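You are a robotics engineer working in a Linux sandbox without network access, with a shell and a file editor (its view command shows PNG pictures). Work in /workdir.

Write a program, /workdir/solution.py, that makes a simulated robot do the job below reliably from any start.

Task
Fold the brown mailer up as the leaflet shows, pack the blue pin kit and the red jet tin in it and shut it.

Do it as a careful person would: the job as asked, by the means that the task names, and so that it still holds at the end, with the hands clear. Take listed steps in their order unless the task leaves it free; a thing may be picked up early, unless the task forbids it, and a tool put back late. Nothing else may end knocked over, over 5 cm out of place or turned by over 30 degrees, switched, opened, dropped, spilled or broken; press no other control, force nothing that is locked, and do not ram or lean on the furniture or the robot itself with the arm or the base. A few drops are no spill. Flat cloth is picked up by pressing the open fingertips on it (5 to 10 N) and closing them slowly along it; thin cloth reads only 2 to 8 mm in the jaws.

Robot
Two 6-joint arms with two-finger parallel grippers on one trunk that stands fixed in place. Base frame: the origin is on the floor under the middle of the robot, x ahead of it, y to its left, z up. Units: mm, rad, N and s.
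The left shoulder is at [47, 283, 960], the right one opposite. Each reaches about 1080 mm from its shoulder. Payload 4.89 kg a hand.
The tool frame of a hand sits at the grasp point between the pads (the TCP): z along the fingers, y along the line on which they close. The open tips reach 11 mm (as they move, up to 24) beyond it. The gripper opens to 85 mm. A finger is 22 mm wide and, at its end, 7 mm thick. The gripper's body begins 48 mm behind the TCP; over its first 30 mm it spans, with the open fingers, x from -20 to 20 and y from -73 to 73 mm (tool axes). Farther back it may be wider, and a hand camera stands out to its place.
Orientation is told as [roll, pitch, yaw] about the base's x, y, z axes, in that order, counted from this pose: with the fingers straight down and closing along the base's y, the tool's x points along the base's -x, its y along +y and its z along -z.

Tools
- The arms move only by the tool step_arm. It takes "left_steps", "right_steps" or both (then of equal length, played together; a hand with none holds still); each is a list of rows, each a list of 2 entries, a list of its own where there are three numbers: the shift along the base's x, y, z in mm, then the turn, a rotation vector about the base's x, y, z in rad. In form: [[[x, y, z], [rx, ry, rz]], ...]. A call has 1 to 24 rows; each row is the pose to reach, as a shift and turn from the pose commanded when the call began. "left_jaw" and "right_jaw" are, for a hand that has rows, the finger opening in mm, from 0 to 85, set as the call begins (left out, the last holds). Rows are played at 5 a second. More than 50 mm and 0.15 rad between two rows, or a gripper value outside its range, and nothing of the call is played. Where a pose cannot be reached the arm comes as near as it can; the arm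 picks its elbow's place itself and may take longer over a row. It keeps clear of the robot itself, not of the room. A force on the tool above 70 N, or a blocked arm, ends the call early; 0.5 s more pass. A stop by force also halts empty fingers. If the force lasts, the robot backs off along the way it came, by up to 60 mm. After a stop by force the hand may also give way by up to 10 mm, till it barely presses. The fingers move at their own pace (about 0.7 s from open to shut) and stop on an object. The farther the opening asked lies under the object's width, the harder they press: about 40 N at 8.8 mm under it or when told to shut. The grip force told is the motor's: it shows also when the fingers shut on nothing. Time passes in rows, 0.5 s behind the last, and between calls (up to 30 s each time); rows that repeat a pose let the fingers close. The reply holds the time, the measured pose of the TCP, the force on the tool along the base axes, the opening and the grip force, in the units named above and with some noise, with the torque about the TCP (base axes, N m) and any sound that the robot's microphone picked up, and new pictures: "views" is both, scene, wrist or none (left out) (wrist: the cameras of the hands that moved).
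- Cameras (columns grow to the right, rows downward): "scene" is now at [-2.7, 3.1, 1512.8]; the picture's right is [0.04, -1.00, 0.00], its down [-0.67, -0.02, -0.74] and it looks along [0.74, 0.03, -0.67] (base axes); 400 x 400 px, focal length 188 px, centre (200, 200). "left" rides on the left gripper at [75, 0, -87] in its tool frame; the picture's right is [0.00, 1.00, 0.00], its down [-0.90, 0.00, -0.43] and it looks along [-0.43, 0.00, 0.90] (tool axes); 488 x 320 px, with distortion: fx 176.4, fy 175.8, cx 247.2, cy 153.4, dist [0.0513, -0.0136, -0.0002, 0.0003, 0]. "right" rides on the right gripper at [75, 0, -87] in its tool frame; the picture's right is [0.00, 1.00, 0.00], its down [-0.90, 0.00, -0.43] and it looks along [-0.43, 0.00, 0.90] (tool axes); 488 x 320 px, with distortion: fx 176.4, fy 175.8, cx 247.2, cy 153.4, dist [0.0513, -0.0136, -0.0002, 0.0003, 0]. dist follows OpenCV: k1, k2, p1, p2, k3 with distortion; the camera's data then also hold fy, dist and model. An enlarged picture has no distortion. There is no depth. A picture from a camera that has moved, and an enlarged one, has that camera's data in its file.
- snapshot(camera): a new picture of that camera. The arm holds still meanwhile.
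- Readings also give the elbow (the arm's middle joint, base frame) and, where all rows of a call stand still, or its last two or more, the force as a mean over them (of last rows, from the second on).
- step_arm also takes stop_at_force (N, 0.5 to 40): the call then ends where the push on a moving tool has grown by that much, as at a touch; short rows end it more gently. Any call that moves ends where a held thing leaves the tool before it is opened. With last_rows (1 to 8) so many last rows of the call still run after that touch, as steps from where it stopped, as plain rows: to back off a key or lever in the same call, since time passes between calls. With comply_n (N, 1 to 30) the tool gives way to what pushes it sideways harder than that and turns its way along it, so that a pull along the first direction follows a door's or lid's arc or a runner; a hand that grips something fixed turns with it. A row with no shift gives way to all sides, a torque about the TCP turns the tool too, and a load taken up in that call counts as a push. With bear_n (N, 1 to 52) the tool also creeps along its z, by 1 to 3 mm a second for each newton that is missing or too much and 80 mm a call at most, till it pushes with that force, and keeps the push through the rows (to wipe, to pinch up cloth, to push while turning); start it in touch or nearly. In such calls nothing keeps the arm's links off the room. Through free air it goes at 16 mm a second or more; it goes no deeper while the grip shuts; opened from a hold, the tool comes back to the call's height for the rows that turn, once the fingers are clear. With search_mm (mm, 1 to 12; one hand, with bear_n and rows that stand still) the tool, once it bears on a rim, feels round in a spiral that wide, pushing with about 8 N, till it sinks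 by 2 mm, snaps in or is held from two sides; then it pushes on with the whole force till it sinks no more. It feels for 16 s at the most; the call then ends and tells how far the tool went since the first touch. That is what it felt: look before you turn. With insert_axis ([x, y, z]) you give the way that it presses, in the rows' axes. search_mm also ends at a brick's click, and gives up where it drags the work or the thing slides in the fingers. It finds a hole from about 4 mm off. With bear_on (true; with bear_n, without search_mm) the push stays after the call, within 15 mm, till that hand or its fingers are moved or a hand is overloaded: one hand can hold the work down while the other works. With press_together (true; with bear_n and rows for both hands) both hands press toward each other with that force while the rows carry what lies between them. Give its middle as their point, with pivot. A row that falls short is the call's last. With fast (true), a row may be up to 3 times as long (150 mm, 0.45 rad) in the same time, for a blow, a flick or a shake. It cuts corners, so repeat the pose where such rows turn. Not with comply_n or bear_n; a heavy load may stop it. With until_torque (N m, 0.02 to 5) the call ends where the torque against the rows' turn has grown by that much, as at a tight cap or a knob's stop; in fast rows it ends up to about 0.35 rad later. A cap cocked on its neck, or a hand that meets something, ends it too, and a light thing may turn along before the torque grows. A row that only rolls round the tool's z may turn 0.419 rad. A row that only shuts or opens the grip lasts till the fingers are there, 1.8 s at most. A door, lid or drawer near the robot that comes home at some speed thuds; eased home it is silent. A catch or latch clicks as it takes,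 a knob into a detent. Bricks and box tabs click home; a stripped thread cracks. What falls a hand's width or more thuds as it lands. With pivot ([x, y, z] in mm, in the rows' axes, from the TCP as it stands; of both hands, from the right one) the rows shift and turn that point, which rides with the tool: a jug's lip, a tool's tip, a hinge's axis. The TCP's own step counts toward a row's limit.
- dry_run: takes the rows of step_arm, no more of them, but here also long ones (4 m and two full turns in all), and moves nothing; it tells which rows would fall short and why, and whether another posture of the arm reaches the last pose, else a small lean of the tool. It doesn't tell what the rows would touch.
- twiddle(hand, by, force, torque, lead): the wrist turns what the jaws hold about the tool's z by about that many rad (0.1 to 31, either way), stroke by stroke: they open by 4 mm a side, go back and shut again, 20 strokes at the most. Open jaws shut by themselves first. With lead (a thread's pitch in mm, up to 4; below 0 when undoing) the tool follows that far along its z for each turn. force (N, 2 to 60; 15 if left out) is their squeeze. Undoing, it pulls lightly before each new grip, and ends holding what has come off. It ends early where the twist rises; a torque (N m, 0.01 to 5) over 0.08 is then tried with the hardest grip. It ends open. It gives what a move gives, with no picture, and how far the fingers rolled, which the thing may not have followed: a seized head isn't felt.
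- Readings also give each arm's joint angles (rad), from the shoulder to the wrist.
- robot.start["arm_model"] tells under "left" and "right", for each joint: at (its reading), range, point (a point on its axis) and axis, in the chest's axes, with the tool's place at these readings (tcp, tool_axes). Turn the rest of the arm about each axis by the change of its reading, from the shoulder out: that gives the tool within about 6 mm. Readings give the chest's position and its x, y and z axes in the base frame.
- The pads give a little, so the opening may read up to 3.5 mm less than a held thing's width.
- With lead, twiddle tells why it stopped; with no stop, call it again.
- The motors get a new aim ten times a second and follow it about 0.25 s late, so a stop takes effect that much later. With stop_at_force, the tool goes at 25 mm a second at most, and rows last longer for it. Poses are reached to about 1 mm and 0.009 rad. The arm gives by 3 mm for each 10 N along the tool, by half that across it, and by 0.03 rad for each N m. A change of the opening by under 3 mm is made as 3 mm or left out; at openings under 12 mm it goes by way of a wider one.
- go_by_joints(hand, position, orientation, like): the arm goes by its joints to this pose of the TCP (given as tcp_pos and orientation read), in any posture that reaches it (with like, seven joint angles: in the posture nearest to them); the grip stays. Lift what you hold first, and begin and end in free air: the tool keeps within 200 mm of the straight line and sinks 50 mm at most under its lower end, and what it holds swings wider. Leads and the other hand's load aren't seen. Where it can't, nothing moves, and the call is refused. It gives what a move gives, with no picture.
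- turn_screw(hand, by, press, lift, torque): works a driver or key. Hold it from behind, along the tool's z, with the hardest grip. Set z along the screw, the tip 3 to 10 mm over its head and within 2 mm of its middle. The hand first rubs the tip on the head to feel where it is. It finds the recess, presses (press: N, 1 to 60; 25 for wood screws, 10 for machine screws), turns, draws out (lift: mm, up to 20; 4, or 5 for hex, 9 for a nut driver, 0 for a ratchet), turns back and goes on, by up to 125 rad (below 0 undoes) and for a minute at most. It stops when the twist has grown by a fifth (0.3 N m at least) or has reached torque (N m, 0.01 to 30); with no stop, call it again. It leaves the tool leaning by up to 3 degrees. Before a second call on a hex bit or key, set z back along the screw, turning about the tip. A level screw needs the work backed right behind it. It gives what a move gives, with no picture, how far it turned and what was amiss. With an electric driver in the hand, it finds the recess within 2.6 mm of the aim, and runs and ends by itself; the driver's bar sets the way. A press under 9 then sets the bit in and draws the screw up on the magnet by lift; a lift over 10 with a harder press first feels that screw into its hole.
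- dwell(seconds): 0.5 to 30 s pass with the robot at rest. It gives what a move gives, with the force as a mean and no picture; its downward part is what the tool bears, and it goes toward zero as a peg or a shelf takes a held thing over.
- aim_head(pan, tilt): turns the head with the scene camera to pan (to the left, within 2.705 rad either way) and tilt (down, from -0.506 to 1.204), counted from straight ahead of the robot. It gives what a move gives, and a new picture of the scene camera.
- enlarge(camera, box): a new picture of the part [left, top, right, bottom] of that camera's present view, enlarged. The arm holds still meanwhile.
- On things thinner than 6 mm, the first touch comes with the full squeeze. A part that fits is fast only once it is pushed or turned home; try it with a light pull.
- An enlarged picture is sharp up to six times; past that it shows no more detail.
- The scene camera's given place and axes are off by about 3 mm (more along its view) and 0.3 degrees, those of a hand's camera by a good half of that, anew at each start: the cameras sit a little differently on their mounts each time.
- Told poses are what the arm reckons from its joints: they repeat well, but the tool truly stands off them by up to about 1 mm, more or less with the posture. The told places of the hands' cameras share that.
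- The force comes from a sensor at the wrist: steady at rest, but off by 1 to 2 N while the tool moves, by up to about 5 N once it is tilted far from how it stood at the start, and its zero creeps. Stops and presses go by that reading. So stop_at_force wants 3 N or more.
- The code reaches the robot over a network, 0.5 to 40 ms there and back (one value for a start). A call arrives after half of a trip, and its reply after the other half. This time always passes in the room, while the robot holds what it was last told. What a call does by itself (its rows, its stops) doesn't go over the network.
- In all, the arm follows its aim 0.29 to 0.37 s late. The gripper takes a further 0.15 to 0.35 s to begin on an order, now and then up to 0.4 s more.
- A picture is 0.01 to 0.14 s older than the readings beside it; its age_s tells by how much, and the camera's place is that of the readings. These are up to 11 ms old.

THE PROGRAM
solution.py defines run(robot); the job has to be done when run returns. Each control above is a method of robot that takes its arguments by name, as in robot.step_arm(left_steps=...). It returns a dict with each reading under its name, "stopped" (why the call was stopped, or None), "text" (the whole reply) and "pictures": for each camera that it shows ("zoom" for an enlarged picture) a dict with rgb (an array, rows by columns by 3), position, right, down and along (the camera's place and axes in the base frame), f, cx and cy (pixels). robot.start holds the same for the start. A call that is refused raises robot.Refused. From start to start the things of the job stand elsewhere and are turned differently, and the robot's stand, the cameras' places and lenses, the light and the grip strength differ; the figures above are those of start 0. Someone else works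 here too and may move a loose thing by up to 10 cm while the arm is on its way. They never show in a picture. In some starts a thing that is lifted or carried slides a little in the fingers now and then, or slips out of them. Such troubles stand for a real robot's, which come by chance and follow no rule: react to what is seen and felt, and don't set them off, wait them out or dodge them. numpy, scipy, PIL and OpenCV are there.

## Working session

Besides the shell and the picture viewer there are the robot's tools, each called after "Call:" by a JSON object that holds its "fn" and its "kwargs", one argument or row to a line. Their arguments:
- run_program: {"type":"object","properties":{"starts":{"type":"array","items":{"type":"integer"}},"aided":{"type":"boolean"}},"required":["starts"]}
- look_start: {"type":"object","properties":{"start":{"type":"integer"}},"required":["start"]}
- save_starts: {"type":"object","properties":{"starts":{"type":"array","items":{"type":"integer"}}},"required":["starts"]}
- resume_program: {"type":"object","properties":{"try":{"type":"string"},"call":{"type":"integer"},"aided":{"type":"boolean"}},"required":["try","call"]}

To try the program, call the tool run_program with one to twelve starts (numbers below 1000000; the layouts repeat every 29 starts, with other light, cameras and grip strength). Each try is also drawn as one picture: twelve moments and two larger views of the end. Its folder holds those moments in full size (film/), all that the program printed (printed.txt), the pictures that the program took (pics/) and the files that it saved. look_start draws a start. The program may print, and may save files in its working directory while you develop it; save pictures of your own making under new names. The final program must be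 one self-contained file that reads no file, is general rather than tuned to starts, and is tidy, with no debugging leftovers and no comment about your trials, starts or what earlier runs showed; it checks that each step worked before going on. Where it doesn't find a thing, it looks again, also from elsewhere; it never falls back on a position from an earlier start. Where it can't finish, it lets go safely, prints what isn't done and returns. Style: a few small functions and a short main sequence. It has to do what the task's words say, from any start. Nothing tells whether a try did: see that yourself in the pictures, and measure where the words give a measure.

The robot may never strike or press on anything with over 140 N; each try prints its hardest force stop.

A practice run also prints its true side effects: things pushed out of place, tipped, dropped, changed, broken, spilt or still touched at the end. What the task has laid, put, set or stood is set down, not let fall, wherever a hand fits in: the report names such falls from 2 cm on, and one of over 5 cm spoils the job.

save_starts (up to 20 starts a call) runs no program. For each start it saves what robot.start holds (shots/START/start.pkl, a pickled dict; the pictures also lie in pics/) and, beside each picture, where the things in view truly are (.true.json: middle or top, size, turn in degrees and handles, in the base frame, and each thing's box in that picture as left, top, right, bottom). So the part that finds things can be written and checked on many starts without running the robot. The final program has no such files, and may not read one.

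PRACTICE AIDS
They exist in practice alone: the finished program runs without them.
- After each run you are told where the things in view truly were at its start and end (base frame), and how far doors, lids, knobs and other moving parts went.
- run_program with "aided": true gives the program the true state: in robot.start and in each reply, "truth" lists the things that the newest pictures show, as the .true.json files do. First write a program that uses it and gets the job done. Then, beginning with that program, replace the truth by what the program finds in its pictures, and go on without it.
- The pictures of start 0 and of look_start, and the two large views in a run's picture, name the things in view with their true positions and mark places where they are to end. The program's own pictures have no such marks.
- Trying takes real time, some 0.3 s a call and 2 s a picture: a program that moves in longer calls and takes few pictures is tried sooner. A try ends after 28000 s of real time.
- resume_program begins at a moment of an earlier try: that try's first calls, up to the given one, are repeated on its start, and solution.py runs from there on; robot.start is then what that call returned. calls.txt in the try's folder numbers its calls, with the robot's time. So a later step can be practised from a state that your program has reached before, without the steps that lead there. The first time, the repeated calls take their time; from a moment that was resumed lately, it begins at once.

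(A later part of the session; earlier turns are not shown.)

```bash
cd /workdir/dev && cat p0.py p1.py
```

```text
"""Fold the brown mailer, pack the pin kit and the jet tin into it, and shut it.

Lengths are in mm and angles in degrees. The mailer's own frame has its origin on the table under
the middle of the base panel, u to the right, v toward the lid and z up. A side s is 1 (right) or -1.
Card springs back, so every fold is bent well past its angle and held there for a while.
"""
import re
from collections import namedtuple
from itertools import product

import cv2
import numpy as np
from scipy.ndimage import map_coordinates
from scipy.spatial.transform import Rotation

U, V, Z = np.eye(3)
DOWN = np.diag([-1.0, 1.0, -1.0])
HAND = {1: 'right', -1: 'left'}
TABLE = 740.0
HOME = 75.0  # from the table's edge to the middle of the base, so that the front wall overhangs
PLACE = ('x', 'y', 'yaw')

# The blank, as panel: (parent, hinge, outline). A hinge (a, 0) is the line u = a, and (0, b) is v = b.
PANELS = {name: (parent, hinge, [(s * u, v) for s in HAND for u, v in half]) for name, parent, hinge, half in (
    ('base', None, None, [(98.2, -56.5), (98.2, 56.5)]),
    ('front', 'base', (0, -56.5), [(95, -56.5), (95, -118.3)]),
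    ('back', 'base', (0, 56.5), [(95, 56.5), (95, 119.5)]),
    ('lid', 'back', (0, 119.5), [(87, 119.5), (87, 229)]),
    ('flap', 'lid', (0, 229), [(82, 229), (82, 268), (77, 280.5), (64, 285.5)]))}
EAR = [(95, 58.5), (143, 59), (146.5, 63), (146.5, 100.5), (122, 115), (95, 116.5)]
PANELS.update({(name, s): (parent, (s * hinge, 0), [(s * u, v) for u, v in outline])
               for s in HAND for name, parent, hinge, outline in (
    ('front ear', 'front', 95, [(u, -v) for u, v in EAR]),
    ('back ear', 'back', 95, EAR),
    ('wing', 'lid', 87, [(87, 122), (107, 128.5), (127, 146.5), (141, 168), (141, 203), (87, 222.5)]),
    ('outer', 'base', 98.2, [(98.2, -58), (161.4, -58), (161.4, 58), (98.2, 58)]),
    ('top', ('outer', s), 161.4, [(161.4, -55), (168, -54), (168, 54), (161.4, 55)]),
    ('inner', ('top', s), 168, [(168, -53.5), (228, -50.5), (228, 50.5), (168, 53.5)]))})

Item = namedtuple('Item', 'name length width colour')
KIT = Item('pin kit', 85, 50, lambda view: (view.yellow < -0.42) & (view.red < 0.15))
TIN = Item('jet tin', 52, 52, lambda view: (view.red > 0.6) & (view.yellow < 0.3 * view.red - 0.17))

# How far each camera's shift (mm) and tilt may be off what the robot tells.
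MOUNT_ERROR = {(camera, i): size * (2.5 if i < 3 else 0.25)
               for camera, size in (('scene', 1), ('left', 0.5), ('right', 0.5)) for i in range(6)}

# Points on the outside of the shut fingers, from their tip, in the tool's axes.
FINGERS = np.array([(a * x, b * y, -d) for a in HAND for b in HAND for d in range(0, 90, 2) for x, y in (
    (np.interp(d, [36, 40], [11, 19.5]), np.interp(d, [37, 44.5], [7.3, 20])),
    (8, np.interp(d, [16, 18, 37, 51, 88], [7.3, 14, 16, 31, 61])))])


class Fumble(Exception):
    """A move didn't go as planned; the step can be tried again."""


class Stuck(Exception):
    """The job can't be finished."""


def rot(axis, angle):
    return cv2.Rodrigues(np.asarray(axis, float) / np.linalg.norm(axis) * np.radians(angle))[0]


def ramp(x, xs, ys):
    return float(np.interp(x, xs, ys))


def wrap(angle, period=360):
    return (angle + period / 2) % period - period / 2


def origin(frame):
    return np.array([frame['x'], frame['y'], TABLE])


# ---------------------------------------------------------------------------------------- pictures
# A model is a dict of the mailer's place and fold angles, the x of the table's front edge,
# and the corrections to the cameras' mounts.

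def corners(model):
    """The corners of both faces of each panel, in the base frame."""
    place = {None: (rot(Z, model['yaw']), origin(model) + 1.5 * Z)}
    found = []
    for name, (parent, hinge, outline) in PANELS.items():
        R, t = place[parent]
        if model.get(name):
            h = np.array([*hinge, 0.0])
            fold = rot((h[1], -h[0], 0), model[name])
            R, t = R @ fold, R @ (h - fold @ h) + t
        place[name] = R, t
        found.append(np.array([(u, v, z) for z in (-1.5, 1.5) for u, v in outline]) @ R.T + t)
    return found


class View:
    """An undistorted picture, with its colours told as log ratios relative to the table's green."""

    def __init__(self, camera, picture, model):
        self.camera, self.f, rgb = camera, picture['f'], picture['rgb']
        self.centre = np.array([picture['cx'], picture['cy']]) - 0.5
        self.position = np.array(picture['position'], float)
        self.axes = np.column_stack([picture[k] for k in ('right', 'down', 'along')])
        if 'dist' in picture:
            old, new = (np.array([[self.f, 0, self.centre[0]], [0, f, self.centre[1]], [0, 0, 1]])
                        for f in (picture['fy'], self.f))
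            rgb = cv2.undistort(rgb, old, np.array(picture['dist'], float), None, new)
        level = np.log(cv2.GaussianBlur(rgb.astype('f4'), (0, 0), 0.7) + 4)
        red, yellow = level[..., 0] - level[..., 1], level[..., 1] - level[..., 2]
        x, y, _ = np.moveaxis(self.ground(model, np.dstack(np.indices(red.shape)[::-1])), 2, 0)
        floor = x < model.get('edge', 0)
        near = (abs(x - 850) < 450) & (abs(y) < 750) & ~floor
        green = near & (red < -0.05) & (yellow > 0.08)
        red0, yellow0, level0 = (np.median(a[green if green.any() else ...]) for a in (red, yellow, level[..., 1]))
        self.red, self.yellow, self.bright = red - red0, yellow - yellow0, level[..., 1] - level0
        self.table = near & (self.red < 0.16) & (abs(self.yellow) < 0.16)
        self.card = ((self.red > 0.24) & (self.yellow > np.maximum(0, 0.4 * self.red - 0.2))
                     & (self.bright > -1.2) & ~floor)
        self.evidence = self.card.astype('f4') - self.table

    def mount(self, model):
        error = np.array([model.get((self.camera, i), 0.0) for i in range(6)])
        return self.position + self.axes @ error[:3], self.axes @ cv2.Rodrigues(np.radians(error[3:]))[0]

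    def project(self, model, points):
        position, axes = self.mount(model)
        q = (points - position) @ axes
        return self.f * q[..., :2] / np.maximum(q[..., 2:], 10) + self.centre

    def ground(self, model, pixels, height=0.0):
        """Where the rays through these pixels come down to this height over the table."""
        position, axes = self.mount(model)
        rays = (pixels - self.centre) / self.f @ axes[:, :2].T + axes[:, 2]
        return position + rays * (TABLE + height - position[2]) / np.minimum(rays[..., 2:], -1e-6)

    def silhouette(self, model, panels):
        """The mailer's mask, and the panels' contours as pairs of corner numbers."""
        mask, edges, first = np.zeros(self.red.shape, 'u1'), [], 0
        for points in panels:
            pixels = self.project(model, points)
            hull = cv2.convexHull(pixels.astype('f4'), returnPoints=False).ravel()
            cv2.fillConvexPoly(mask, np.round(pixels[hull] * 8).astype('i4'), 1, shift=3)
            edges += zip(first + hull, first + np.roll(hull, -1))
            first += len(points)
        return mask, np.array(edges)


def sample(image, pixels, order=0):
    return map_coordinates(image, [pixels[..., 1], pixels[..., 0]], order=order)


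def pixels_of(mask):
    return np.argwhere(mask)[:, ::-1]


def table_edge(view, model):
    """The x at which the green of the table begins."""
    x, y = np.meshgrid(np.arange(400.0, 1000), np.arange(-350.0, 350, 8))
    green = sample(view.table.astype('f4'), view.project(model, np.dstack([x, y, 0 * x + TABLE])), 1) > 0.5
    return float(np.percentile(np.where(green.any(1), x[0, green.argmax(1)], 1000), 8))


def overlap(views, model):
    """How many pixels of the model's silhouette lie on card, less those on bare table."""
    panels = corners(model)
    return sum(float(view.evidence[view.silhouette(model, panels)[0] > 0].sum()) for view in views)


def search(views, model, shift, turn):
    """The place within this shift and turn at which most of the mailer falls on card."""
    points = np.vstack([p.mean(0) + 0.85 * (p[:len(p) // 2] - p.mean(0))
                        for p in corners({**model, 'x': 0, 'y': 0, 'yaw': 0})])
    for shift, step, turn, angle in ((shift, 14, turn, 6), (15, 3, 6, 1.5)):
        grid = np.array([(model['x'] + x, model['y'] + y, 0)
                         for x, y in product(np.arange(-shift, shift + 1, step), repeat=2)])
        options = []
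        for yaw in model['yaw'] + np.arange(-turn, turn + 1, angle):
            placed = grid[:, None] + points @ rot(Z, yaw).T
            score = sum(sample(view.evidence, view.project(model, placed)).mean(1) for view in views)
            options.append((score.max(), *grid[score.argmax(), :2], yaw))
        model = {**model, **dict(zip(PLACE, max(options)[1:]))}
    return model


def contour_errors(view, model, span):
    """Points on the model's contour (two corners and a share between them), their normals, and
    how many pixels along these, within span mm, the picture passes from card to table."""
    panels = corners(model)
    mask, edges = view.silhouette(model, panels)
    pixels = view.project(model, np.vstack(panels))
    along = pixels[edges[:, 1]] - pixels[edges[:, 0]]
    length = np.linalg.norm(along, axis=1)
    count = np.minimum(length // 4, 100).astype(int)
    which = np.repeat(np.arange(len(edges)), count)
    share = np.concatenate([(np.arange(n) + 0.5) / n for n in count])[:, None]
    normal = along[which, ::-1] * (1, -1) / length[which, None]
    at = pixels[edges[which, 0]] + share * along[which]
    reach = int(3 + span * view.f / np.linalg.norm(origin(model) - view.position))
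    steps = np.arange(-reach - 4, reach + 5)
    card, table = (sample(m, at[:, None] + steps[:, None] * normal[:, None]) for m in (view.card, view.table))
    border = (card[:, :-8] & card[:, 2:-6] & table[:, 6:-2] & table[:, 8:]) * (reach + 1 - abs(steps[4:-4]))
    error = steps[4:-4][border.argmax(1)].astype(float)
    for _ in range(2):
        window = at[:, None] + (error[:, None] + np.arange(-2.75, 3, 0.5))[..., None] * normal[:, None]
        error += 6 * np.clip((sample(view.red, window, 1) - 0.15) / 0.22, 0, 1).mean(1) - 3
    keep = (sample(mask, at + 3 * normal) == 0) & border.any(1)
    return edges[which[keep]], share[keep], normal[keep], error[keep]


def refine(views, model, free):
    """Fit the model's contours to the pictures; free maps each value to fit to its uncertainty."""
    start, model, sigma = model, dict(model), np.array(list(free.values()), float)
    for span in (12, 10, 7, 5, 3, 2, 1.5, 1.5):
        trials = [model] + [{**model, k: model.get(k, 0) + 0.05} for k in free]
        points = [np.vstack(corners(trial)) for trial in trials]
        A, b = [np.diag(1 / sigma)], [np.array([start.get(k, 0) - model.get(k, 0) for k in free]) / sigma]
        model['matched'] = 0
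        for view in views:
            ends, share, normal, error = contour_errors(view, model, span)
            pixels = np.array([view.project(trial, p) for trial, p in zip(trials, points)])
            moved = (pixels[1:] - pixels[0]) / 0.05
            slope = (((1 - share) * moved[:, ends[:, 0]] + share * moved[:, ends[:, 1]]) * normal).sum(2).T
            weight = 0.7 / (1 + (error / (0.6 * span)) ** 2)
            A.append(slope * weight[:, None])
            b.append(error * weight)
            model['matched'] += int((abs(error) < 1.2).sum())
        change = np.linalg.lstsq(np.vstack(A), np.concatenate(b), rcond=None)[0]
        model.update({k: model.get(k, 0) + d for k, d in zip(free, change)})
    return model


def measure(views, model, folds):
    """Fit the place, the walls' angles, and the given folds, which may fall short of their angles."""
    bent = [name for name in PANELS if name in model and name in ('front', 'back', 'lid', *folds)]
    free = {'x': 20, 'y': 20, 'yaw': 10, **dict.fromkeys(bent, 6),
            **{k: size / (4 if bent else 1) for k, size in MOUNT_ERROR.items()}}
    fitted = refine(views, model, free)
    if not folds:
        return fitted
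    for name in list(folds) * 2:
        angles = [fitted[name], *range(-60 if name == 'lid' else 0, folds[name] + 11, 10)]
        fitted[name] = max(angles, key=lambda a: overlap(views, {**fitted, name: a}) - 1.5 * abs(a - fitted[name]))
    return refine(views, {**fitted, **{k: model[k] for k in MOUNT_ERROR}}, free)


def find_item(view, model, item):
    """The place of a blob of the item's colour and size that lies on the table, or None."""
    coloured = item.colour(view)
    other = (~view.table & ~view.card & (view.bright > -0.7)) | coloured
    blobs = cv2.connectedComponents(cv2.morphologyEx(other.astype('u1'), cv2.MORPH_OPEN, np.ones((3, 3))))[1]
    options = []
    for label in np.unique(blobs[coloured & (blobs > 0)]):
        blob = (blobs == label).astype('u1')
        around = cv2.dilate(blob, np.ones((15, 15))) > blob
        (x, y), (a, b), yaw = cv2.minAreaRect(view.ground(model, pixels_of(blob), 9)[:, :2].astype('f4'))
        misfit = max(abs(max(a, b) - item.length - 10), abs(min(a, b) - item.width - 10))
        if misfit < 20 and abs(view.evidence[around]).mean() > 0.5:
            options.append((misfit, x, y, yaw if a > b else yaw + 90))
    return dict(zip(PLACE, min(options)[1:])) if options else None
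```

```bash
cd /workdir/dev && cat p2.py p3.py
```

```text
# ------------------------------------------------------------------------------------------ moving
# A pose is the TCP's position and the tool's axes in the base frame.

def tool(lean_u=0, lean_v=0, camera=(0, -1)):
    """Axes of a tool that points down, its body leaning toward u and v, its camera to one side."""
    x = np.array([*camera, 0.0])
    upright = np.column_stack([x, np.cross(-Z, x), -Z])
    return rot((-lean_v, lean_u, 0), np.hypot(lean_u, lean_v)) @ upright if lean_u or lean_v else upright


def pose(frame, tip, R, opening=0):
    """The pose that puts the middle of the fingertips at this point of a frame."""
    M = rot(Z, frame['yaw'])
    beyond = np.sqrt(57.5 ** 2 - (opening / 2 - 5.6) ** 2) - 33
    return origin(frame) + M @ (np.asarray(tip, float) - beyond * R[:, 2]), M @ R


def low(R, opening=0):
    """How far the fingertips' lowest corner lies under their middle."""
    return 11 * abs(R[2, 0]) + (7 + opening / 2) * abs(R[2, 1])


def within_reach(s, frame, tip, R):
    """R, leant toward the middle of the arm's range as far as it takes to reach this point of the frame."""
    away = rot(Z, -frame['yaw']) @ (origin(frame) - (47, -418 * s, 0)) + tip
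    return rot(np.cross(Z, away), -ramp(np.hypot(*away[:2]), [900, 1040], [0, 35])) @ R


def between(a, b, share):
    turn = Rotation.from_matrix(b[1] @ a[1].T).as_rotvec()
    return a[0] + share * (b[0] - a[0]), cv2.Rodrigues(share * turn)[0] @ a[1]


class Job:
    """The robot, the poses last asked of its hands, and the model of the mailer."""

    def __init__(self, robot):
        self.robot, self.reply = robot, robot.start
        self.asked = {s: self.measured(s) for s in HAND}
        self.model = {'x': 740, 'y': 0, 'yaw': -90, **dict.fromkeys(MOUNT_ERROR, 0.0)}
        self.head, self.views, self.load = None, [], None

    def read(self, s, name):
        return self.reply[f'{HAND[s]}_{name}']

    def holds(self, s, item):
        return abs(self.read(s, 'width') - item.width) < 5

    def measured(self, s):
        turn = Rotation.from_euler('xyz', self.read(s, 'orientation')).as_matrix()
        return np.array(self.read(s, 'tcp_pos'), float), turn @ DOWN

    def at(self, tip, R, opening=0):
        return pose(self.model, tip, R, opening)

    def raised(self, s, height):
        return self.asked[s][0] + height * Z, self.asked[s][1]

    def behind(self, hinge, flat, up, length, angle, radius, R):
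        """The pose in which the shut fingers, touching a panel from behind, hold it at this angle."""
        c, s = np.cos(np.radians(angle)), np.sin(np.radians(angle))
        along, normal = c * flat + s * up, c * up - s * flat
        outside = FINGERS @ R.T
        touching = outside[radius + outside @ along < length]
        return self.at(hinge + radius * along - normal * ((touching @ normal).max() + 1.5), R)

    def play(self, rows, jaws, **options):
        """One call of the arms through these poses; tells why it stopped, if it did."""
        for s, poses in rows.items():
            p0, R0 = self.asked[s]
            options[HAND[s] + '_steps'] = [[(p - p0).tolist(), Rotation.from_matrix(R @ R0.T).as_rotvec().tolist()]
                                           for p, R in poses]
            if s in jaws:
                options[HAND[s] + '_jaw'] = float(jaws[s])
        self.reply = self.robot.step_arm(**options)
        stopped = self.reply['stopped'] or ''.join(re.findall('out of reach.*', self.reply['text']))
        self.asked.update({s: self.measured(s) for s in HAND} if stopped else {s: rows[s][-1] for s in rows})
        return stopped

    def move(self, paths, jaws=None, step=30, turn=0.14, hold=0):
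        """Take the hands through their lists of poses together, by rows of this size at most."""
        rows = {s: [self.asked[s]] for s in paths}
        for i in range(max(map(len, paths.values()))):
            legs = {s: (rows[s][-1], path[min(i, len(path) - 1)]) for s, path in paths.items()}
            count = 1 + int(max(max(np.linalg.norm(b[0] - a[0]) / step,
                                    Rotation.from_matrix(b[1] @ a[1].T).magnitude() / turn) for a, b in legs.values()))
            for s, (a, b) in legs.items():
                rows[s] += [between(a, b, (k + 1) / count) for k in range(count)]
        rows = {s: poses[1:] + poses[-1:] * hold for s, poses in rows.items()}
        for first in range(0, max(map(len, rows.values())), 24):
            stopped = self.play({s: poses[first:first + 24] for s, poses in rows.items()}, jaws or {})
            # Card that shifts between the fingers and a row missed by under 10 mm end a call, but do no harm.
            harmless = re.search(r'row (\d+).*(left the tool|short by \d\.)', stopped)
            if harmless and (not self.load or any(self.holds(s, self.load) for s in paths)):
                rest = {s: poses[first + int(harmless[1]):] for s, poses in rows.items()}
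                return self.move(rest, jaws, step, turn) if any(rest.values()) else None
            if stopped or max(np.linalg.norm(self.read(s, 'wrist_force')) for s in HAND) > 50:
                raise Fumble(stopped or 'a hand presses too hard')

    def feel(self, s, target, force=4):
        """Go straight toward the target pose till the hand touches; tells whether it did."""
        start = self.asked[s]
        way = target[0] - start[0]
        count = int(np.clip(np.linalg.norm(way) / 2, 1, 24))
        stopped = self.play({s: [between(start, target, (k + 1) / count) for k in range(count)]}, {},
                            stop_at_force=force)
        self.asked[s] = between(start, target, (self.measured(s)[0] - start[0]) @ way / (way @ way))
        return bool(stopped)

    def descend(self, s, target):
        """Go to a pose close to the work, expecting to touch nothing."""
        if self.feel(s, target, 8):
            raise Fumble('something is in the way of the fingers')

    def set_jaw(self, s, opening, hold=2):
        self.move({s: [self.asked[s]]}, {s: opening}, hold=hold)
        return self.read(s, 'width')

    def let_go(self, s, opening, away):
        self.load = None
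        self.set_jaw(s, opening)
        self.move({s: [away]}, step=25)

    def wait(self, seconds):
        self.reply = self.robot.dwell(seconds=seconds)

    def hand_view(self, s):
        return View(HAND[s], self.robot.snapshot(camera=HAND[s])['pictures'][HAND[s]], self.model)

    def head_view(self, centre, radius):
        """An enlarged picture from the head of what lies within this radius of a point."""
        half = int(np.clip(self.head.f * radius / np.linalg.norm(centre - self.head.position), 34, 190))
        column, row = np.clip(self.head.project(self.model, centre), half, 400 - half).astype(int).tolist()
        reply = self.robot.enlarge(camera='scene', box=[column - half, row - half, column + half, row + half])
        return View('scene', reply['pictures']['zoom'], self.model)


# ----------------------------------------------------------------------------------------- looking

def stand_back(job, height=200):
    """Hold the shut hands up on either side of the mailer, their cameras looking at it."""
    frame = {'x': min(job.model['x'], 800), 'y': job.model['y'], 'yaw': -90}
    job.move({s: [pose(frame, (215 * s, 20, height), tool(30 * s, 0, (s, 0)))] for s in HAND},
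             dict.fromkeys(HAND, 0), step=45, hold=1)
    job.asked = {s: between(job.asked[s], job.measured(s), 0.5) for s in HAND}


def withdraw(job):
    """After a fumble: let go, and back the hands out along their fingers, the one that holds card last."""
    job.load = None
    for s in sorted(HAND, key=lambda s: 1.5 < job.read(s, 'width') < 6):
        width, (p, R) = job.read(s, 'width'), job.asked[s]
        job.play({s: [(p, R)] * 3}, {s: min(width + 16, 85) if width > 1.5 else 0})
        job.play({s: [(p + k * (5 * Z - 24 * R[:, 2]), R) for k in (1, 2, 3)]}, {})


def survey(job, pan=0.0, tilt=0.8):
    """Search the whole table for the mailer with the head camera."""
    picture = job.robot.aim_head(pan=pan, tilt=tilt)['pictures']['scene']
    job.model.setdefault('edge', table_edge(View('scene', picture, job.model), job.model))
    job.head = View('scene', picture, job.model)
    job.model = search([job.head], {**job.model, 'x': job.model['edge'] + 170, 'y': 0}, 280, 180)


def look(job, folds=()):
    """Measure the mailer with all three cameras; if it isn't found, look again from elsewhere."""
    for height, pan in ((200, 0), (280, 0.15), (240, -0.15)):
        if pan:
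            survey(job, pan)
        stand_back(job, height)
        job.views = [job.head_view(np.vstack(corners(job.model)).mean(0), 330), *map(job.hand_view, HAND)]
        fits = [measure(job.views, guess, folds) for guess in (job.model, search(job.views, job.model, 126, 36))]
        best = max(fits, key=lambda fit: fit['matched'])
        if best['matched'] > 80:
            job.model = best
            return
    raise Stuck("I can't find the mailer")


def locate(job, item):
    """The place of an item on the table, from the head camera or else from the hands'."""
    for y, radius in ((300, 380), (-300, 380), (0, 380), (0, 750)):
        place = find_item(job.head_view(np.array([job.model['edge'] + 200, y, TABLE]), radius), job.model, item)
        if place:
            return place
    for s in HAND:
        job.move({s: [pose({**job.model, 'yaw': -90}, (330 * s, 80, 260), tool())]}, {s: 85}, step=45, hold=1)
        place = find_item(job.hand_view(s), job.model, item)
        if place:
            return place
    raise Stuck(f"I can't find the {item.name}")


# --------------------------------------------------------------------------------- moving the items

def side_of(place):
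    return 1 if place['y'] < 0 else -1


def over_item(s, item, place, height, opening):
    """The pose with the jaws across an item at this place, their lowest corner at this height."""
    yaw = wrap(place['yaw'] - 30 * s, 180) + 30 * s
    if item.length == item.width:
        yaw = np.degrees(np.arctan2(place['y'] + 283 * s, place['x'] - 47))
    frame = {**place, 'yaw': yaw}
    R = within_reach(s, frame, 0 * Z, DOWN)
    return pose(frame, (height + low(R, item.width)) * Z, R, opening)


def pick(job, item, place):
    """Grip an item, after checking its place from close by. Tells the hand and the place."""
    s, wide = side_of(place), item.width + 30
    for _ in range(4):
        job.move({s: [over_item(s, item, place, 90, item.width)]}, {s: wide}, step=45, hold=1)
        seen = find_item(job.hand_view(s), job.model, item)
        if not seen:
            raise Fumble(f'the {item.name} is not where it was')
        steady, place = np.linalg.norm(origin(seen) - origin(place)) < 15, seen
        if steady:
            break
    job.move({s: [over_item(s, item, place, 25, item.width)]}, step=20)
    job.descend(s, over_item(s, item, place, 3, item.width))
    job.set_jaw(s, item.width - 7, hold=4)
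    if not job.holds(s, item):
        raise Fumble(f'the fingers missed the {item.name}')
    job.load = item
    return s, place


def set_down(job, s, item, target):
    """Lower a held item toward the target pose till it stands, and let it go."""
    job.feel(s, target, 3)
    job.move({s: [job.raised(s, 1)]})
    job.let_go(s, item.width + 8, job.raised(s, 85))


# ------------------------------------------------------------------------- bringing the blank round

def route(model):
    """Places that take the blank clear of the leaflet, turn its lid away from the robot,
    and leave its front wall hanging over the table's edge."""
    turn = wrap(model['yaw'] + 90)
    places = [{'x': model['edge'] + ramp(abs(t), [0, 30, 80], [HOME, 100, 175]), 'y': 0, 'yaw': t - 90}
              for t in np.linspace(turn, 0, 2 + int(abs(turn) / 6))]
    return [{k: model[k] for k in PLACE}, {**places[0], 'y': model['y']}] + places


def squared(model, slack=1):
    errors = (model['x'] - model['edge'] - HOME - 2) / 9, model['y'] / 40, wrap(model['yaw'] + 90) / 4
    return max(map(abs, errors)) < slack


def in_the_way(model, item, x, y):
    """Whether an item here would be swept by the blank or lie where the hands fold it."""
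    radius = np.hypot(item.length, item.width) / 2 if item is KIT else item.width / 2
    hulls = [cv2.convexHull(np.vstack(corners(place))[:, :2].astype('f4')) for place in route(model)]
    swept = max(cv2.pointPolygonTest(hull, (float(x), float(y)), True) for hull in hulls) > -radius - 15
    return swept or any(abs(y) < wide + radius and x < model['edge'] + deep + radius
                        for wide, deep in ((365, 110), (255, 350)))


def clear_away(job, item, place):
    """Carry an item that is in the way to the nearest free spot on its side of the table."""
    model = job.model
    s, place = pick(job, item, place)
    spots = sorted(product(model['edge'] + np.arange(100, 280, 25), -s * np.arange(250, 500, 25)),
                   key=lambda p: np.hypot(p[0] - place['x'], p[1] - place['y']))
    x, y = next((p for p in spots if not any(in_the_way(model, item, p[0] + dx, p[1] + 12 * s) for dx in (-12, 12))),
                (model['edge'] + 200, -490 * s))
    spot = {**place, 'x': x, 'y': y}
    job.move({s: [over_item(s, item, p, 13, item.width) for p in (place, spot)]}, step=20)
    set_down(job, s, item, over_item(s, item, spot, 0, item.width))


def slide_blank(job):
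    """Take the blank along its route between two fingers in opposite corners of its outline."""
    places, turn = route(job.model), wrap(job.model['yaw'] + 90)
    if abs(turn) > 95:
        places = [p for p in places if abs(wrap(p['yaw'] + 90)) > 82]
    slant = (1 if turn > 0 else -1) * (1 if abs(turn) > 95 else -1)
    right = -1 if abs(turn) > 95 else 1
    middle = rot(Z, places[len(places) // 2]['yaw'])
    camera = {s: min(((1, 0), (-1, 0), (0, 1), (0, -1)), key=lambda c: (1, 0.7 * s) @ middle[:2, :2] @ c) for s in HAND}

    def finger(s, place, gap, height):
        out = right * s * np.array([U, slant * V])
        corner = (146.5, 58) @ out
        R = within_reach(s, place, corner, tool(camera=camera[s]))
        outside = FINGERS @ R.T
        lowest = outside[outside[:, 2] < outside[:, 2].min() + 2.6]
        return pose(place, corner + (gap - (lowest @ out.T).min(0)) @ out + (height - lowest[:, 2].min()) * Z, R)

    job.move({s: [finger(s, places[0], 9, z) for z in (60, 12)] for s in HAND}, step=40)
    table = {}
    for s in HAND:
        job.feel(s, finger(s, places[0], 9, -3))
        table[s] = job.asked[s][0][2] - finger(s, places[0], 9, 0)[0][2]
        if table[s] > 2:
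            raise Fumble('a finger came down on the blank')
    # The fingertips bear lightly on the table, or the card would slip under them.
    job.move({s: [finger(s, places[0], 9, table[s] - 1.8)] + [finger(s, p, 1.5, table[s] - 1.8) for p in places]
              for s in HAND}, step=10, turn=0.07, hold=1)
    job.model.update(places[-1])
    job.move({s: [finger(s, places[-1], gap, z) for gap, z in ((4, 3), (7, 60))] for s in HAND})
```

```bash
cd /workdir/dev && cat p4.py p9.py
```

```text
# ---------------------------------------------------------------------------------- folding the tray

def pin(job, s, u, v, R, height=3):
    """Hold the mailer down at this point with the shut fingers, by about 20 N."""
    job.move({s: [job.at((u, v, height + z), R) for z in (85, 45)]}, {s: 0}, step=35)
    job.descend(s, job.at((u, v, height + low(R) + 5), R))
    job.move({s: [job.at((u, v, height + low(R) - 11.5), R)]}, step=4, hold=1)
    if job.read(s, 'wrist_force')[2] < 8:
        raise Fumble('the fingers found nothing to hold down')


def on_wall(job, s, pitch=0, roll=0, up=0):
    """The pose of a hand that grips the front wall, the mailer tipped forward or toward that hand."""
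    tipped = rot(V, roll * s) @ rot(U, pitch)
    return job.at((98 * s, -56.5, 1.5) + tipped @ (-63 * s, 0, 30 + up), tipped @ tool(20 * s, 0, (s, 0)))


def take_wall(job, s):
    """Grip the front wall, and draw the mailer back to its place by it."""
    job.move({s: [on_wall(job, s, 8, up=up) for up in (110, 50)]}, {s: 40}, step=35)
    job.descend(s, on_wall(job, s, 8))
    if not 1 < job.set_jaw(s, 0, hold=3) < 6:
        raise Fumble('the fingers missed the front wall')
    job.model.update(x=job.model['edge'] + HOME, y=0, yaw=-90)
    job.move({s: [on_wall(job, s)]}, step=6, turn=0.04)


def draw_back(job):
    take_wall(job, 1)
    job.let_go(1, 24, on_wall(job, 1, up=80))


def bend_over(job, push, start, end):
    """Push a wall on to the end angle, slowly because its ears meet the side flaps, and hold it there."""
    for angle in range(start, end, 8):
        job.move({1: [push(angle + a) for a in (2, 4, 6, 8)]})
        if np.linalg.norm(job.read(1, 'wrist_force')) > 30:
            break
    job.wait(10)


def fold_front(job):
    """Scoop the front wall up from beyond the table's edge."""
    def push(angle):
        R = tool(ramp(angle, [0, 60, 130], [10, 25, 35]), ramp(angle, [0, 60, 130], [-50, -40, -5]))
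        return job.behind((30, -56.5, 1.5), -V, Z, 62, angle, ramp(angle, [0, 60], [57, 46]), R)

    if job.model.get('front', 0) < 45:
        square_up(job)
    angles = [a for a in (-8, *range(0, 41, 5), *range(48, 129, 10)) if a > job.model.get('front', 0) - 35]
    pin(job, -1, -5, 22, tool(-35, 10))
    p, R = push(angles[0])
    toward = rot(Z, job.model['yaw']) @ -V
    job.move({1: [(p + 35 * toward + z * Z, R) for z in (150, 50)]}, step=35)
    job.descend(1, (p + 30 * toward, R))
    job.move({1: [push(a) for a in angles]})
    bend_over(job, push, 128, 152)
    job.move({1: [push(a) for a in range(140, 69, -10)] + [job.at((60, -100, 110), tool(25, -20))]})
    job.move({-1: [job.raised(-1, 20), job.at((-30, 10, 110), tool(-35, 10))]})


def fold_back(job):
    """Tip the blank by its front wall to get a finger under the lid, and raise the back wall by it."""
    hinge, steep = np.array([75, 56.5, 1.5]), tool(45, 25)
    swing = ramp(job.model['edge'], [605, 665], [0, 12])  # the wrist turns toward the robot to reach a far lid
    flat = rot(Z, -swing) @ tool(72)

    def lift(angle):
        arm = rot(U, angle) @ (-13, ramp(angle, [16, 60], [196, 184]), -14)
        return job.at(hinge + arm, rot(Z, ramp(angle, [20, 60], [-swing, 0])) @ tool(ramp(angle, [20, 60], [72, 50])))

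    def push(angle, radius=47):
        return job.behind(hinge, V, Z, 63 if radius < 63 else 230, angle, radius, steep)

    take_wall(job, -1)
    job.move({1: [job.at((125, 248, z), flat) for z in (130, 55)]}, step=35)
    job.move({-1: [on_wall(job, -1, 64)]}, step=4, turn=0.06, hold=1)
    job.move({1: [job.at((105, 248, 42), flat), lift(16)]}, step=15)
    job.move({-1: [on_wall(job, -1, -4)]}, step=4, turn=0.06)
    job.let_go(-1, 24, on_wall(job, -1, -4, up=70))
    pin(job, -1, 45, -19, tool(-15, -13))
    job.move({1: [lift(a) for a in range(20, 97, 4)]})
    job.move({1: [push(96, 170), push(96, 50)]}, step=15)
    job.move({1: [push(a) for a in range(100, 131, 5)]})
    bend_over(job, push, 130, 178)
    job.move({1: [push(a) for a in range(140, 79, -10)] + [job.at(p, steep) for p in ((110, 85, 40), (190, 100, 90))]})
    job.move({-1: [job.raised(-1, 85)]})


def fold_ears(job, s):
    """Push in the front and the back ear of one side."""
    def axes(end):
        return rot(Z, -10 * s * end) @ tool(60 * s)

    def push(end, angle):
        return job.behind((95 * s, 60 * end, 22), s * U, -end * V, 52, angle, ramp(angle, [0, 80], [43, 35]), axes(end))

    def beside(end, v, z):
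        return job.at((175 * s, v * end, z), axes(end))

    job.move({-s: [job.at((-130 * s, -30, 130), tool(-10 * s, -5))], s: [beside(-1, 0, 130)]}, step=40)
    pin(job, -s, -15 * s, 0, tool(-10 * s, -5))
    for end in (-1, 1):
        job.move({s: [beside(end, 100, 80), beside(end, 100, 30), push(end, -30)]})
        job.move({s: [push(end, a) for a in (*range(-20, 91, 10), *range(100, 161, 10))]}, hold=1)
        job.wait(5)
        job.move({s: [push(end, a) for a in range(145, 59, -15)] + [beside(end, 20, 40), beside(end, 20, 100)]})
    job.move({-s: [job.raised(-s, 110)]})


def nudge_lid(job, s, start, end, hold=1):
    """Push the lid from behind, from one angle to the other, so that the back wall stands upright."""
    R = tool(50 * s)

    def push(angle, u=66):
        return job.at((u * s, 58, 64) + rot(U, angle) @ (0, ramp(angle, [40, 90], [138, 126]), -13), R)

    job.move({s: [job.at((175 * s, 60, 190), R), push(start, 125), push(start)]}, step=35)
    job.move({s: [push(a) for a in np.linspace(start, end, 10)]}, hold=hold)
    job.move({s: [push(a) for a in (*range(end, 75, -2), 68, 60)] + [push(60, 125), job.at((190 * s, 40, 190), R)]}, step=35)


def raise_side(job, s):
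    """Tip the tray to get a finger under a side flap, raise it, and crease it at the wall's top."""
    R = tool(50 * s)

    def lift(angle):
        u, z, _ = (98.2, 1.5, 0) + rot(Z, angle) @ (112, -ramp(angle, [0, 50], [10, 7]), 0)
        return job.at((s * u, 0, max(z, 8)), R)

    def crease(angle):
        hinge = (s * ramp(angle, [0, 100], [99.5, 96]), 0, 66)
        return job.behind(hinge, Z, -s * U, 60, angle, 45, tool(s * ramp(angle, [0, 100], [50, 25])))

    take_wall(job, -s)
    if job.model['lid'] < -8:
        nudge_lid(job, s, 40, 110, hold=10)
    job.move({s: [job.at((255 * s, 0, z), R) for z in (130, 30)]})
    job.move({-s: [on_wall(job, -s, 0, 10)]}, step=4, turn=0.04, hold=1)
    job.move({s: [job.at((245 * s, 0, 9), R), lift(0)]}, step=12)
    job.move({-s: [on_wall(job, -s)], s: [lift(14)]}, step=4, turn=0.04)
    job.move({s: [lift(a) for a in range(20, 86, 5)]})
    job.move({s: [crease(a) for a in range(0, 101, 10)]}, hold=2)
    job.move({s: [crease(a) for a in range(90, 19, -14)] + [job.at((u * s, 0, 140), R) for u in (135, 190)]})
    job.let_go(-s, 20, on_wall(job, -s, up=80))


def roll_side(job, s):
    """Close the jaws round a creased side flap, so that it rolls over the ears and its tabs click home."""
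    def around(lean, height, opening, out=1.5):
        """The pose with the outer fingertip at this height on the outer wall."""
        u, z, _ = (99.7 + out, height, 0) + rot(Z, -lean) @ (-opening / 2, 0, 0)
        return job.at((s * u, 0, z), tool(lean * s), opening)

    take_wall(job, -s)
    nudge_lid(job, s, 52, 94)
    job.move({s: [job.at((190 * s, 0, 120), tool(50 * s)), around(58, 50, 0, 75)]})
    job.move({s: [around(58, 30, 62, 70)]}, {s: 62}, hold=1)
    job.move({s: [around(58, 39, 62, 20), around(58, 39, 62)]}, step=6)
    job.move({s: [around(48.6, 21, 62)]}, step=4)
    for lean, height, opening in ((42, 22, 54), (34, 22, 47), (26, 19, 40), (15, 15, 34), (3, 11, 29)):
        job.move({s: [around(lean, height, opening)]}, {s: opening}, turn=0.08, hold=1)
    # Leaning out again lifts the tabs over the base while the jaws close.
    for lean, opening, jaw in ((9, 23, 20), (6, 14, 13), (0, 9.7, 0), (-5, 9.7, 0), (0, 9.7, 0)):
        job.move({s: [around(lean, 11, opening, 0)]}, {s: jaw}, turn=0.05, hold=2)
    job.let_go(s, 20, around(0, 90, 9.7, 0))
    job.move({s: [job.at((90 * s, 0, 90), tool())]}, {s: 0}, hold=2)
    job.move({s: [job.at((90 * s, 0, 73), tool())]})
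    job.move({s: [job.at((90 * s, 0, 59), tool())]}, step=2, hold=3)
    job.move({s: [job.at((90 * s, 0, 100), tool())]})
    job.let_go(-s, 24, on_wall(job, -s, up=80))


# ----------------------------------------------------------------------------------------- packing

def packed_at(job, item):
    """The u of an item that the head camera sees in the tray, or None."""
    view = job.head_view(origin(job.model), 140)
    spots = view.ground(job.model, pixels_of(item.colour(view)), 21)
    u, v, _ = ((spots - origin(job.model)) @ rot(Z, job.model['yaw'])).T
    u = u[(abs(u) < 90) & (abs(v) < 56)]
    return float(np.percentile(u, [3, 97]).mean()) if len(u) > 40 else None


def hold_tray(job, s):
    pin(job, s, 102 * s, 0, tool(20 * s, 0, (s, 0)), height=65)


def make_room(job, kit):
    """Push the pin kit from this u toward one end of the tray; the open hand only fits into its middle."""
    s = 1 if kit < 0 else -1
    start, R = kit + 45 * s, tool(8 * s, -8)
    hold_tray(job, -s)
    job.move({s: [job.at(p, R) for p in ((150 * s, -30, 130), (start, 4, 100), (start, 4, 50))]}, step=35)
    job.descend(s, job.at((start, 4, 10), R))
    job.move({s: [job.at((u * s, 4, z), R) for u, z in ((-16, 10), (-4, 12), (-4, 110))]}, step=15)
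    job.move({s: [job.at((150 * s, -30, 130), R)], -s: [job.raised(-s, 60)]}, step=40)


def pack(job, item, u):
    """Carry an item round the lid's wing into the tray, and set it down at this u."""
    s, place = pick(job, item, locate(job, item))
    R = tool(0, -12)

    def above(u, v, height):
        return job.at((u, v, height + 3 + low(R)), R, item.width)

    way = [over_item(s, item, place, 15, item.width), above(230 * s, -10, 15), above(150 * s, -10, 82), above(u, 4, 82)]
    job.move({s: way}, step=35)
    if not job.holds(s, item):
        raise Fumble(f'the {item.name} slipped')
    if job.feel(s, above(u, 4, 22), 5):
        job.move({s: way[::-1]}, step=35)
        set_down(job, s, item, over_item(s, item, place, 0, item.width))
        raise Fumble(f"the {item.name} didn't go into the tray")
    set_down(job, s, item, above(u, 4, -1))
    job.move({s: [job.at((160 * s, -30, 140), tool(15 * s))]}, step=40)


# ---------------------------------------------------------------------------------------- shutting
# Here the lid's angle is counted from shut (0) to upright (90), and the flap's from straight.

def on_lid(lid, flap, distance):
    """A point on the outer face of the flap at this distance from its fold; of the lid, if below 0."""
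    raised = rot(U, -lid)
    beyond = rot(U, flap if distance > 0 else 0) @ (0, -distance, 1.5)
    return (0, 56.5, 64.5) + raised @ ((0, -109.5, 0) + beyond)


def on_flap(job, s, bend=0, up=22):
    """The pose of a hand that grips the flap of the upright lid, bent forward by this angle."""
    R = rot(U, bend - 1)
    return job.at((-15 * s, 58.4, 174) + up * R @ Z, R @ tool(10 * s, 0, (s, 0)))


def take_flap(job, s):
    job.move({s: [job.at((170 * s, -10, 275), tool(10 * s, 0, (s, 0))), on_flap(job, s, up=85),
                  on_flap(job, s, up=68)]}, {s: 50}, step=40)
    job.descend(s, on_flap(job, s))
    if not 1 < job.set_jaw(s, 0, hold=3) < 6:
        raise Fumble('the fingers missed the flap')


def fold_wing(job, s):
    """Push in one wing while the other hand steadies the lid."""
    R = tool(62 * s)

    def push(angle):
        return job.behind((87 * s, 56.5, 128), s * U, -V, 54, angle, ramp(angle, [0, 80], [44, 40]), R)

    take_flap(job, -s)
    job.move({s: [job.at((185 * s, 85, 135), R), push(-18)]}, step=25)
    job.move({s: [push(a) for a in range(0, 161, 10)]}, hold=1)
    job.wait(4)
    job.move({s: [push(a) for a in range(145, 59, -15)] + [job.at((175 * s, 10, 135), R)]})
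    job.let_go(-s, 30, on_flap(job, -s, up=90))
    job.move({-s: [job.at((-190 * s, 0, 265), tool(-20 * s, 0, (-s, 0)))]}, step=40)


def bend_flap(job):
    hold_tray(job, -1)
    take_flap(job, 1)
    job.move({1: [on_flap(job, 1, bend) for bend in range(5, 91, 5)]}, hold=1)
    job.wait(3)
    job.move({1: [on_flap(job, 1, bend) for bend in range(80, 49, -10)]})
    job.let_go(1, 30, on_flap(job, 1, 50, 85))
    job.move({1: [job.at((170, -10, 250), tool(20, 0, (1, 0)))], -1: [job.raised(-1, 40)]}, step=40)


def shut(job):
    """Lower the lid, curl its flap between the jaws, lead it in behind the front wall and press."""
    def finger_on(point, finger, opening, lean):
        """The pose with the front (-1) or the back (1) fingertip at this point."""
        R = rot(U, -lean)
        return job.at(point - finger * opening / 2 * R @ V, R @ tool(camera=(1, 0)), opening)

    def lead(lid, flap, up=0):
        return finger_on(on_lid(lid, flap, 33) + (up + 7 * np.sin(np.radians(max(0, lid - flap - 8)))) * Z, -1, 74, 8)

    hold_tray(job, -1)
    job.move({1: [job.at((170, 20, 270), tool(10, 0, (1, 0))), lead(92, 48, 40)]}, {1: 74}, step=35)
    job.move({1: [lead(92, 48)]}, step=20)
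    job.move({1: [lead(lid, ramp(lid, [38, 90], [62, 50])) for lid in range(86, 37, -4)]}, hold=1)
    for flap in (70, 80, 90, 99, 108, 116):
        opening = 72 * np.cos(np.radians(flap / 2)) + 6
        job.move({1: [finger_on(on_lid(37, flap, 36), -1, opening, 37 - flap / 2)]}, {1: opening}, hold=1)
    job.move({1: [finger_on(on_lid(lid, flap, 36), -1, opening, lid - flap / 2)
                  for lid, flap in ((34, 116), (31, 116), (28, 116), (24, 112))]}, hold=1)
    job.move({1: [finger_on(on_lid(lid, 0, -back), 1, opening, lean) for lid, back, lean in (
        (23, 35, -26), (21, 34, -18), (18, 32, -10), (18, 32, -10), (14, 30, -5),
        (10, 30, 0), (6, 30, 0), (2, 30, 0), (-1, 30, 0), (-3, 30, 0))]}, hold=2)
    job.wait(5)
    job.move({s: [job.raised(s, 50)] for s in HAND})


# ------------------------------------------------------------------------------------ the sequence

def attempt(job, action, *arguments, leaves=None):
    """Try a step, look at the result, and tell whether it ran through. leaves: the angles it should leave."""
    leaves, through = leaves or {}, True
    try:
        action(job, *arguments)
        job.model.update(leaves)
    except Fumble as trouble:
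        print(f'{action.__name__}: {trouble}')
        withdraw(job)
        job.model, through = {**dict.fromkeys(leaves, 0), **job.model}, False
    look(job, leaves)
    return through


def fold(job, least, leaves, action, *arguments):
    """Repeat a step until the pictures show these folds at their least angles."""
    for repeated in range(4):
        through = attempt(job, action, *arguments, leaves=leaves)
        if (through or repeated) and all(job.model[name] > angle for name, angle in least.items()):
            return
    raise Stuck(f'{action.__name__} left a fold short of its angle')


def find_mailer(job):
    stand_back(job)
    survey(job)
    look(job)
    rough = job.model['edge']
    job.model['edge'] = np.clip([table_edge(view, job.model) for view in job.views[1:]], rough + 12, rough + 36).mean()


def square_up(job):
    """Clear the items out of the way and bring the blank to the table's edge."""
    for _ in range(10):
        places = {item: locate(job, item) for item in (KIT, TIN)}
        blocking = [(item, p) for item, p in places.items() if in_the_way(job.model, item, p['x'], p['y'])]
        if blocking:
            attempt(job, clear_away, *blocking[0])
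        elif not squared(job.model):
            attempt(job, slide_blank)
        else:
            return
    raise Stuck("the blank isn't square to the table's edge")


def fold_tray(job):
    ears = {(name, s): -12 for name in ('front ear', 'back ear') for s in HAND}
    fold(job, {'front': 74}, {'front': 84, ('front ear', 1): -10, ('front ear', -1): -10}, fold_front)
    fold(job, {'back': 65}, {'back': 81, 'lid': -30, **ears}, fold_back)
    for s in HAND:
        ears = (('front ear', s), ('back ear', s))
        fold(job, dict.fromkeys(ears, 65), dict.fromkeys(ears, 87), fold_ears, s)
    for s in HAND:
        outer, top, inner = (('outer', s), ('top', s), ('inner', s))
        fold(job, {outer: 25, top: 20}, {outer: 46, top: 41, inner: 3, 'lid': 0}, raise_side, s)
        fold(job, {outer: 80, inner: 70}, {outer: 90, top: 83, inner: 97}, roll_side, s)


def pack_items(job):
    for _ in range(10):
        kit, tin = packed_at(job, KIT), packed_at(job, TIN)
        if not squared(job.model, 2):
            attempt(job, draw_back)
        elif kit is None:
            attempt(job, pack, KIT, -12)
        elif tin is not None:
            return
        elif abs(kit) < 42:
            attempt(job, make_room, kit)
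        else:
            attempt(job, pack, TIN, -20 * np.sign(kit))
    raise Stuck("the items aren't both in the tray")


def shut_lid(job):
    for s in HAND:
        fold(job, {('wing', s): 75}, {('wing', s): 92}, fold_wing, s)
    fold(job, {'flap': 30}, {'flap': 49}, bend_flap)
    fold(job, {'lid': 80}, {'lid': 90, 'flap': 88}, shut)


def run(robot):
    job = Job(robot)
    steps = [('fold the mailer', find_mailer), ('fold the mailer', fold_tray),
             ('pack the items', pack_items), ('shut the mailer', shut_lid)]
    for done, (_, step) in enumerate(steps):
        try:
            step(job)
        except (Stuck, Fumble, robot.Refused) as trouble:
            withdraw(job)
            print(f'Stopped: {trouble}. Not done:', ', '.join(dict(steps[done:])))
            return
    print('The mailer is folded, packed and shut.')
```

```bash
cd /workdir && ls runs 2>/dev/null | tail -15; ls; cat dev/lg.sh; cat dev/items.py
```

```text
038_start58
038_start67
038_start72
038_start74
038_start80
039_start110
039_start114
039_start88
039_start90
039_start91
039_start92
039_start93
039_start94
039_start95
039_start97
__pycache__
dev
dev_bak_034
pics
runs
shots
solution.py
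start0
#!/bin/bash
# lg.sh run from to
awk -v a=$2 -v b=$3 '($1+0>=a && $1+0<=b){p=1} ($1+0>b){p=0} p' /workdir/runs/$1/log.txt | sed -E 's/<attempt:[0-9]+//; s/:[0-9]+</</; s/the force on the tool passed its limit/LIMIT/; s/\(the readings.*//; s/ +/ /g' | cut -c1-${4:-160}
import sys, glob, pickle, re, numpy as np
for run in sorted(glob.glob(f'/workdir/runs/{sys.argv[1]}_*')):
    out=[]; seen={}
    for f in sorted(glob.glob(run+'/look*.pkl')):
        d=pickle.load(open(f,'rb')); T=d['truth']
        if 'brown mailer' not in T: continue
        b=T['brown mailer']; a=np.radians(b['yaw']); M=np.array([[np.cos(a),np.sin(a)],[-np.sin(a),np.cos(a)]])
        for k in ('blue pin kit','red jet tin'):
            if k in T:
                uv=M@(np.array(T[k]['centre'][:2])-b['centre'][:2])
                if abs(uv[0])<95 and abs(uv[1])<60 and ('wing',1) not in d['after']: seen[k]=(uv.round().tolist(),T[k]['centre'][2],round((T[k]['yaw']-b['yaw'])%180),T[k]['tilt'])
    log=open(run+'/log.txt').read()
    print(run[-8:],seen,'clicks',log.count('click,')*2,'rooms',len(re.findall(r'descend.*make_room|make_room:\d+ .*',log))//3,re.findall(r'real \d+',log))
```

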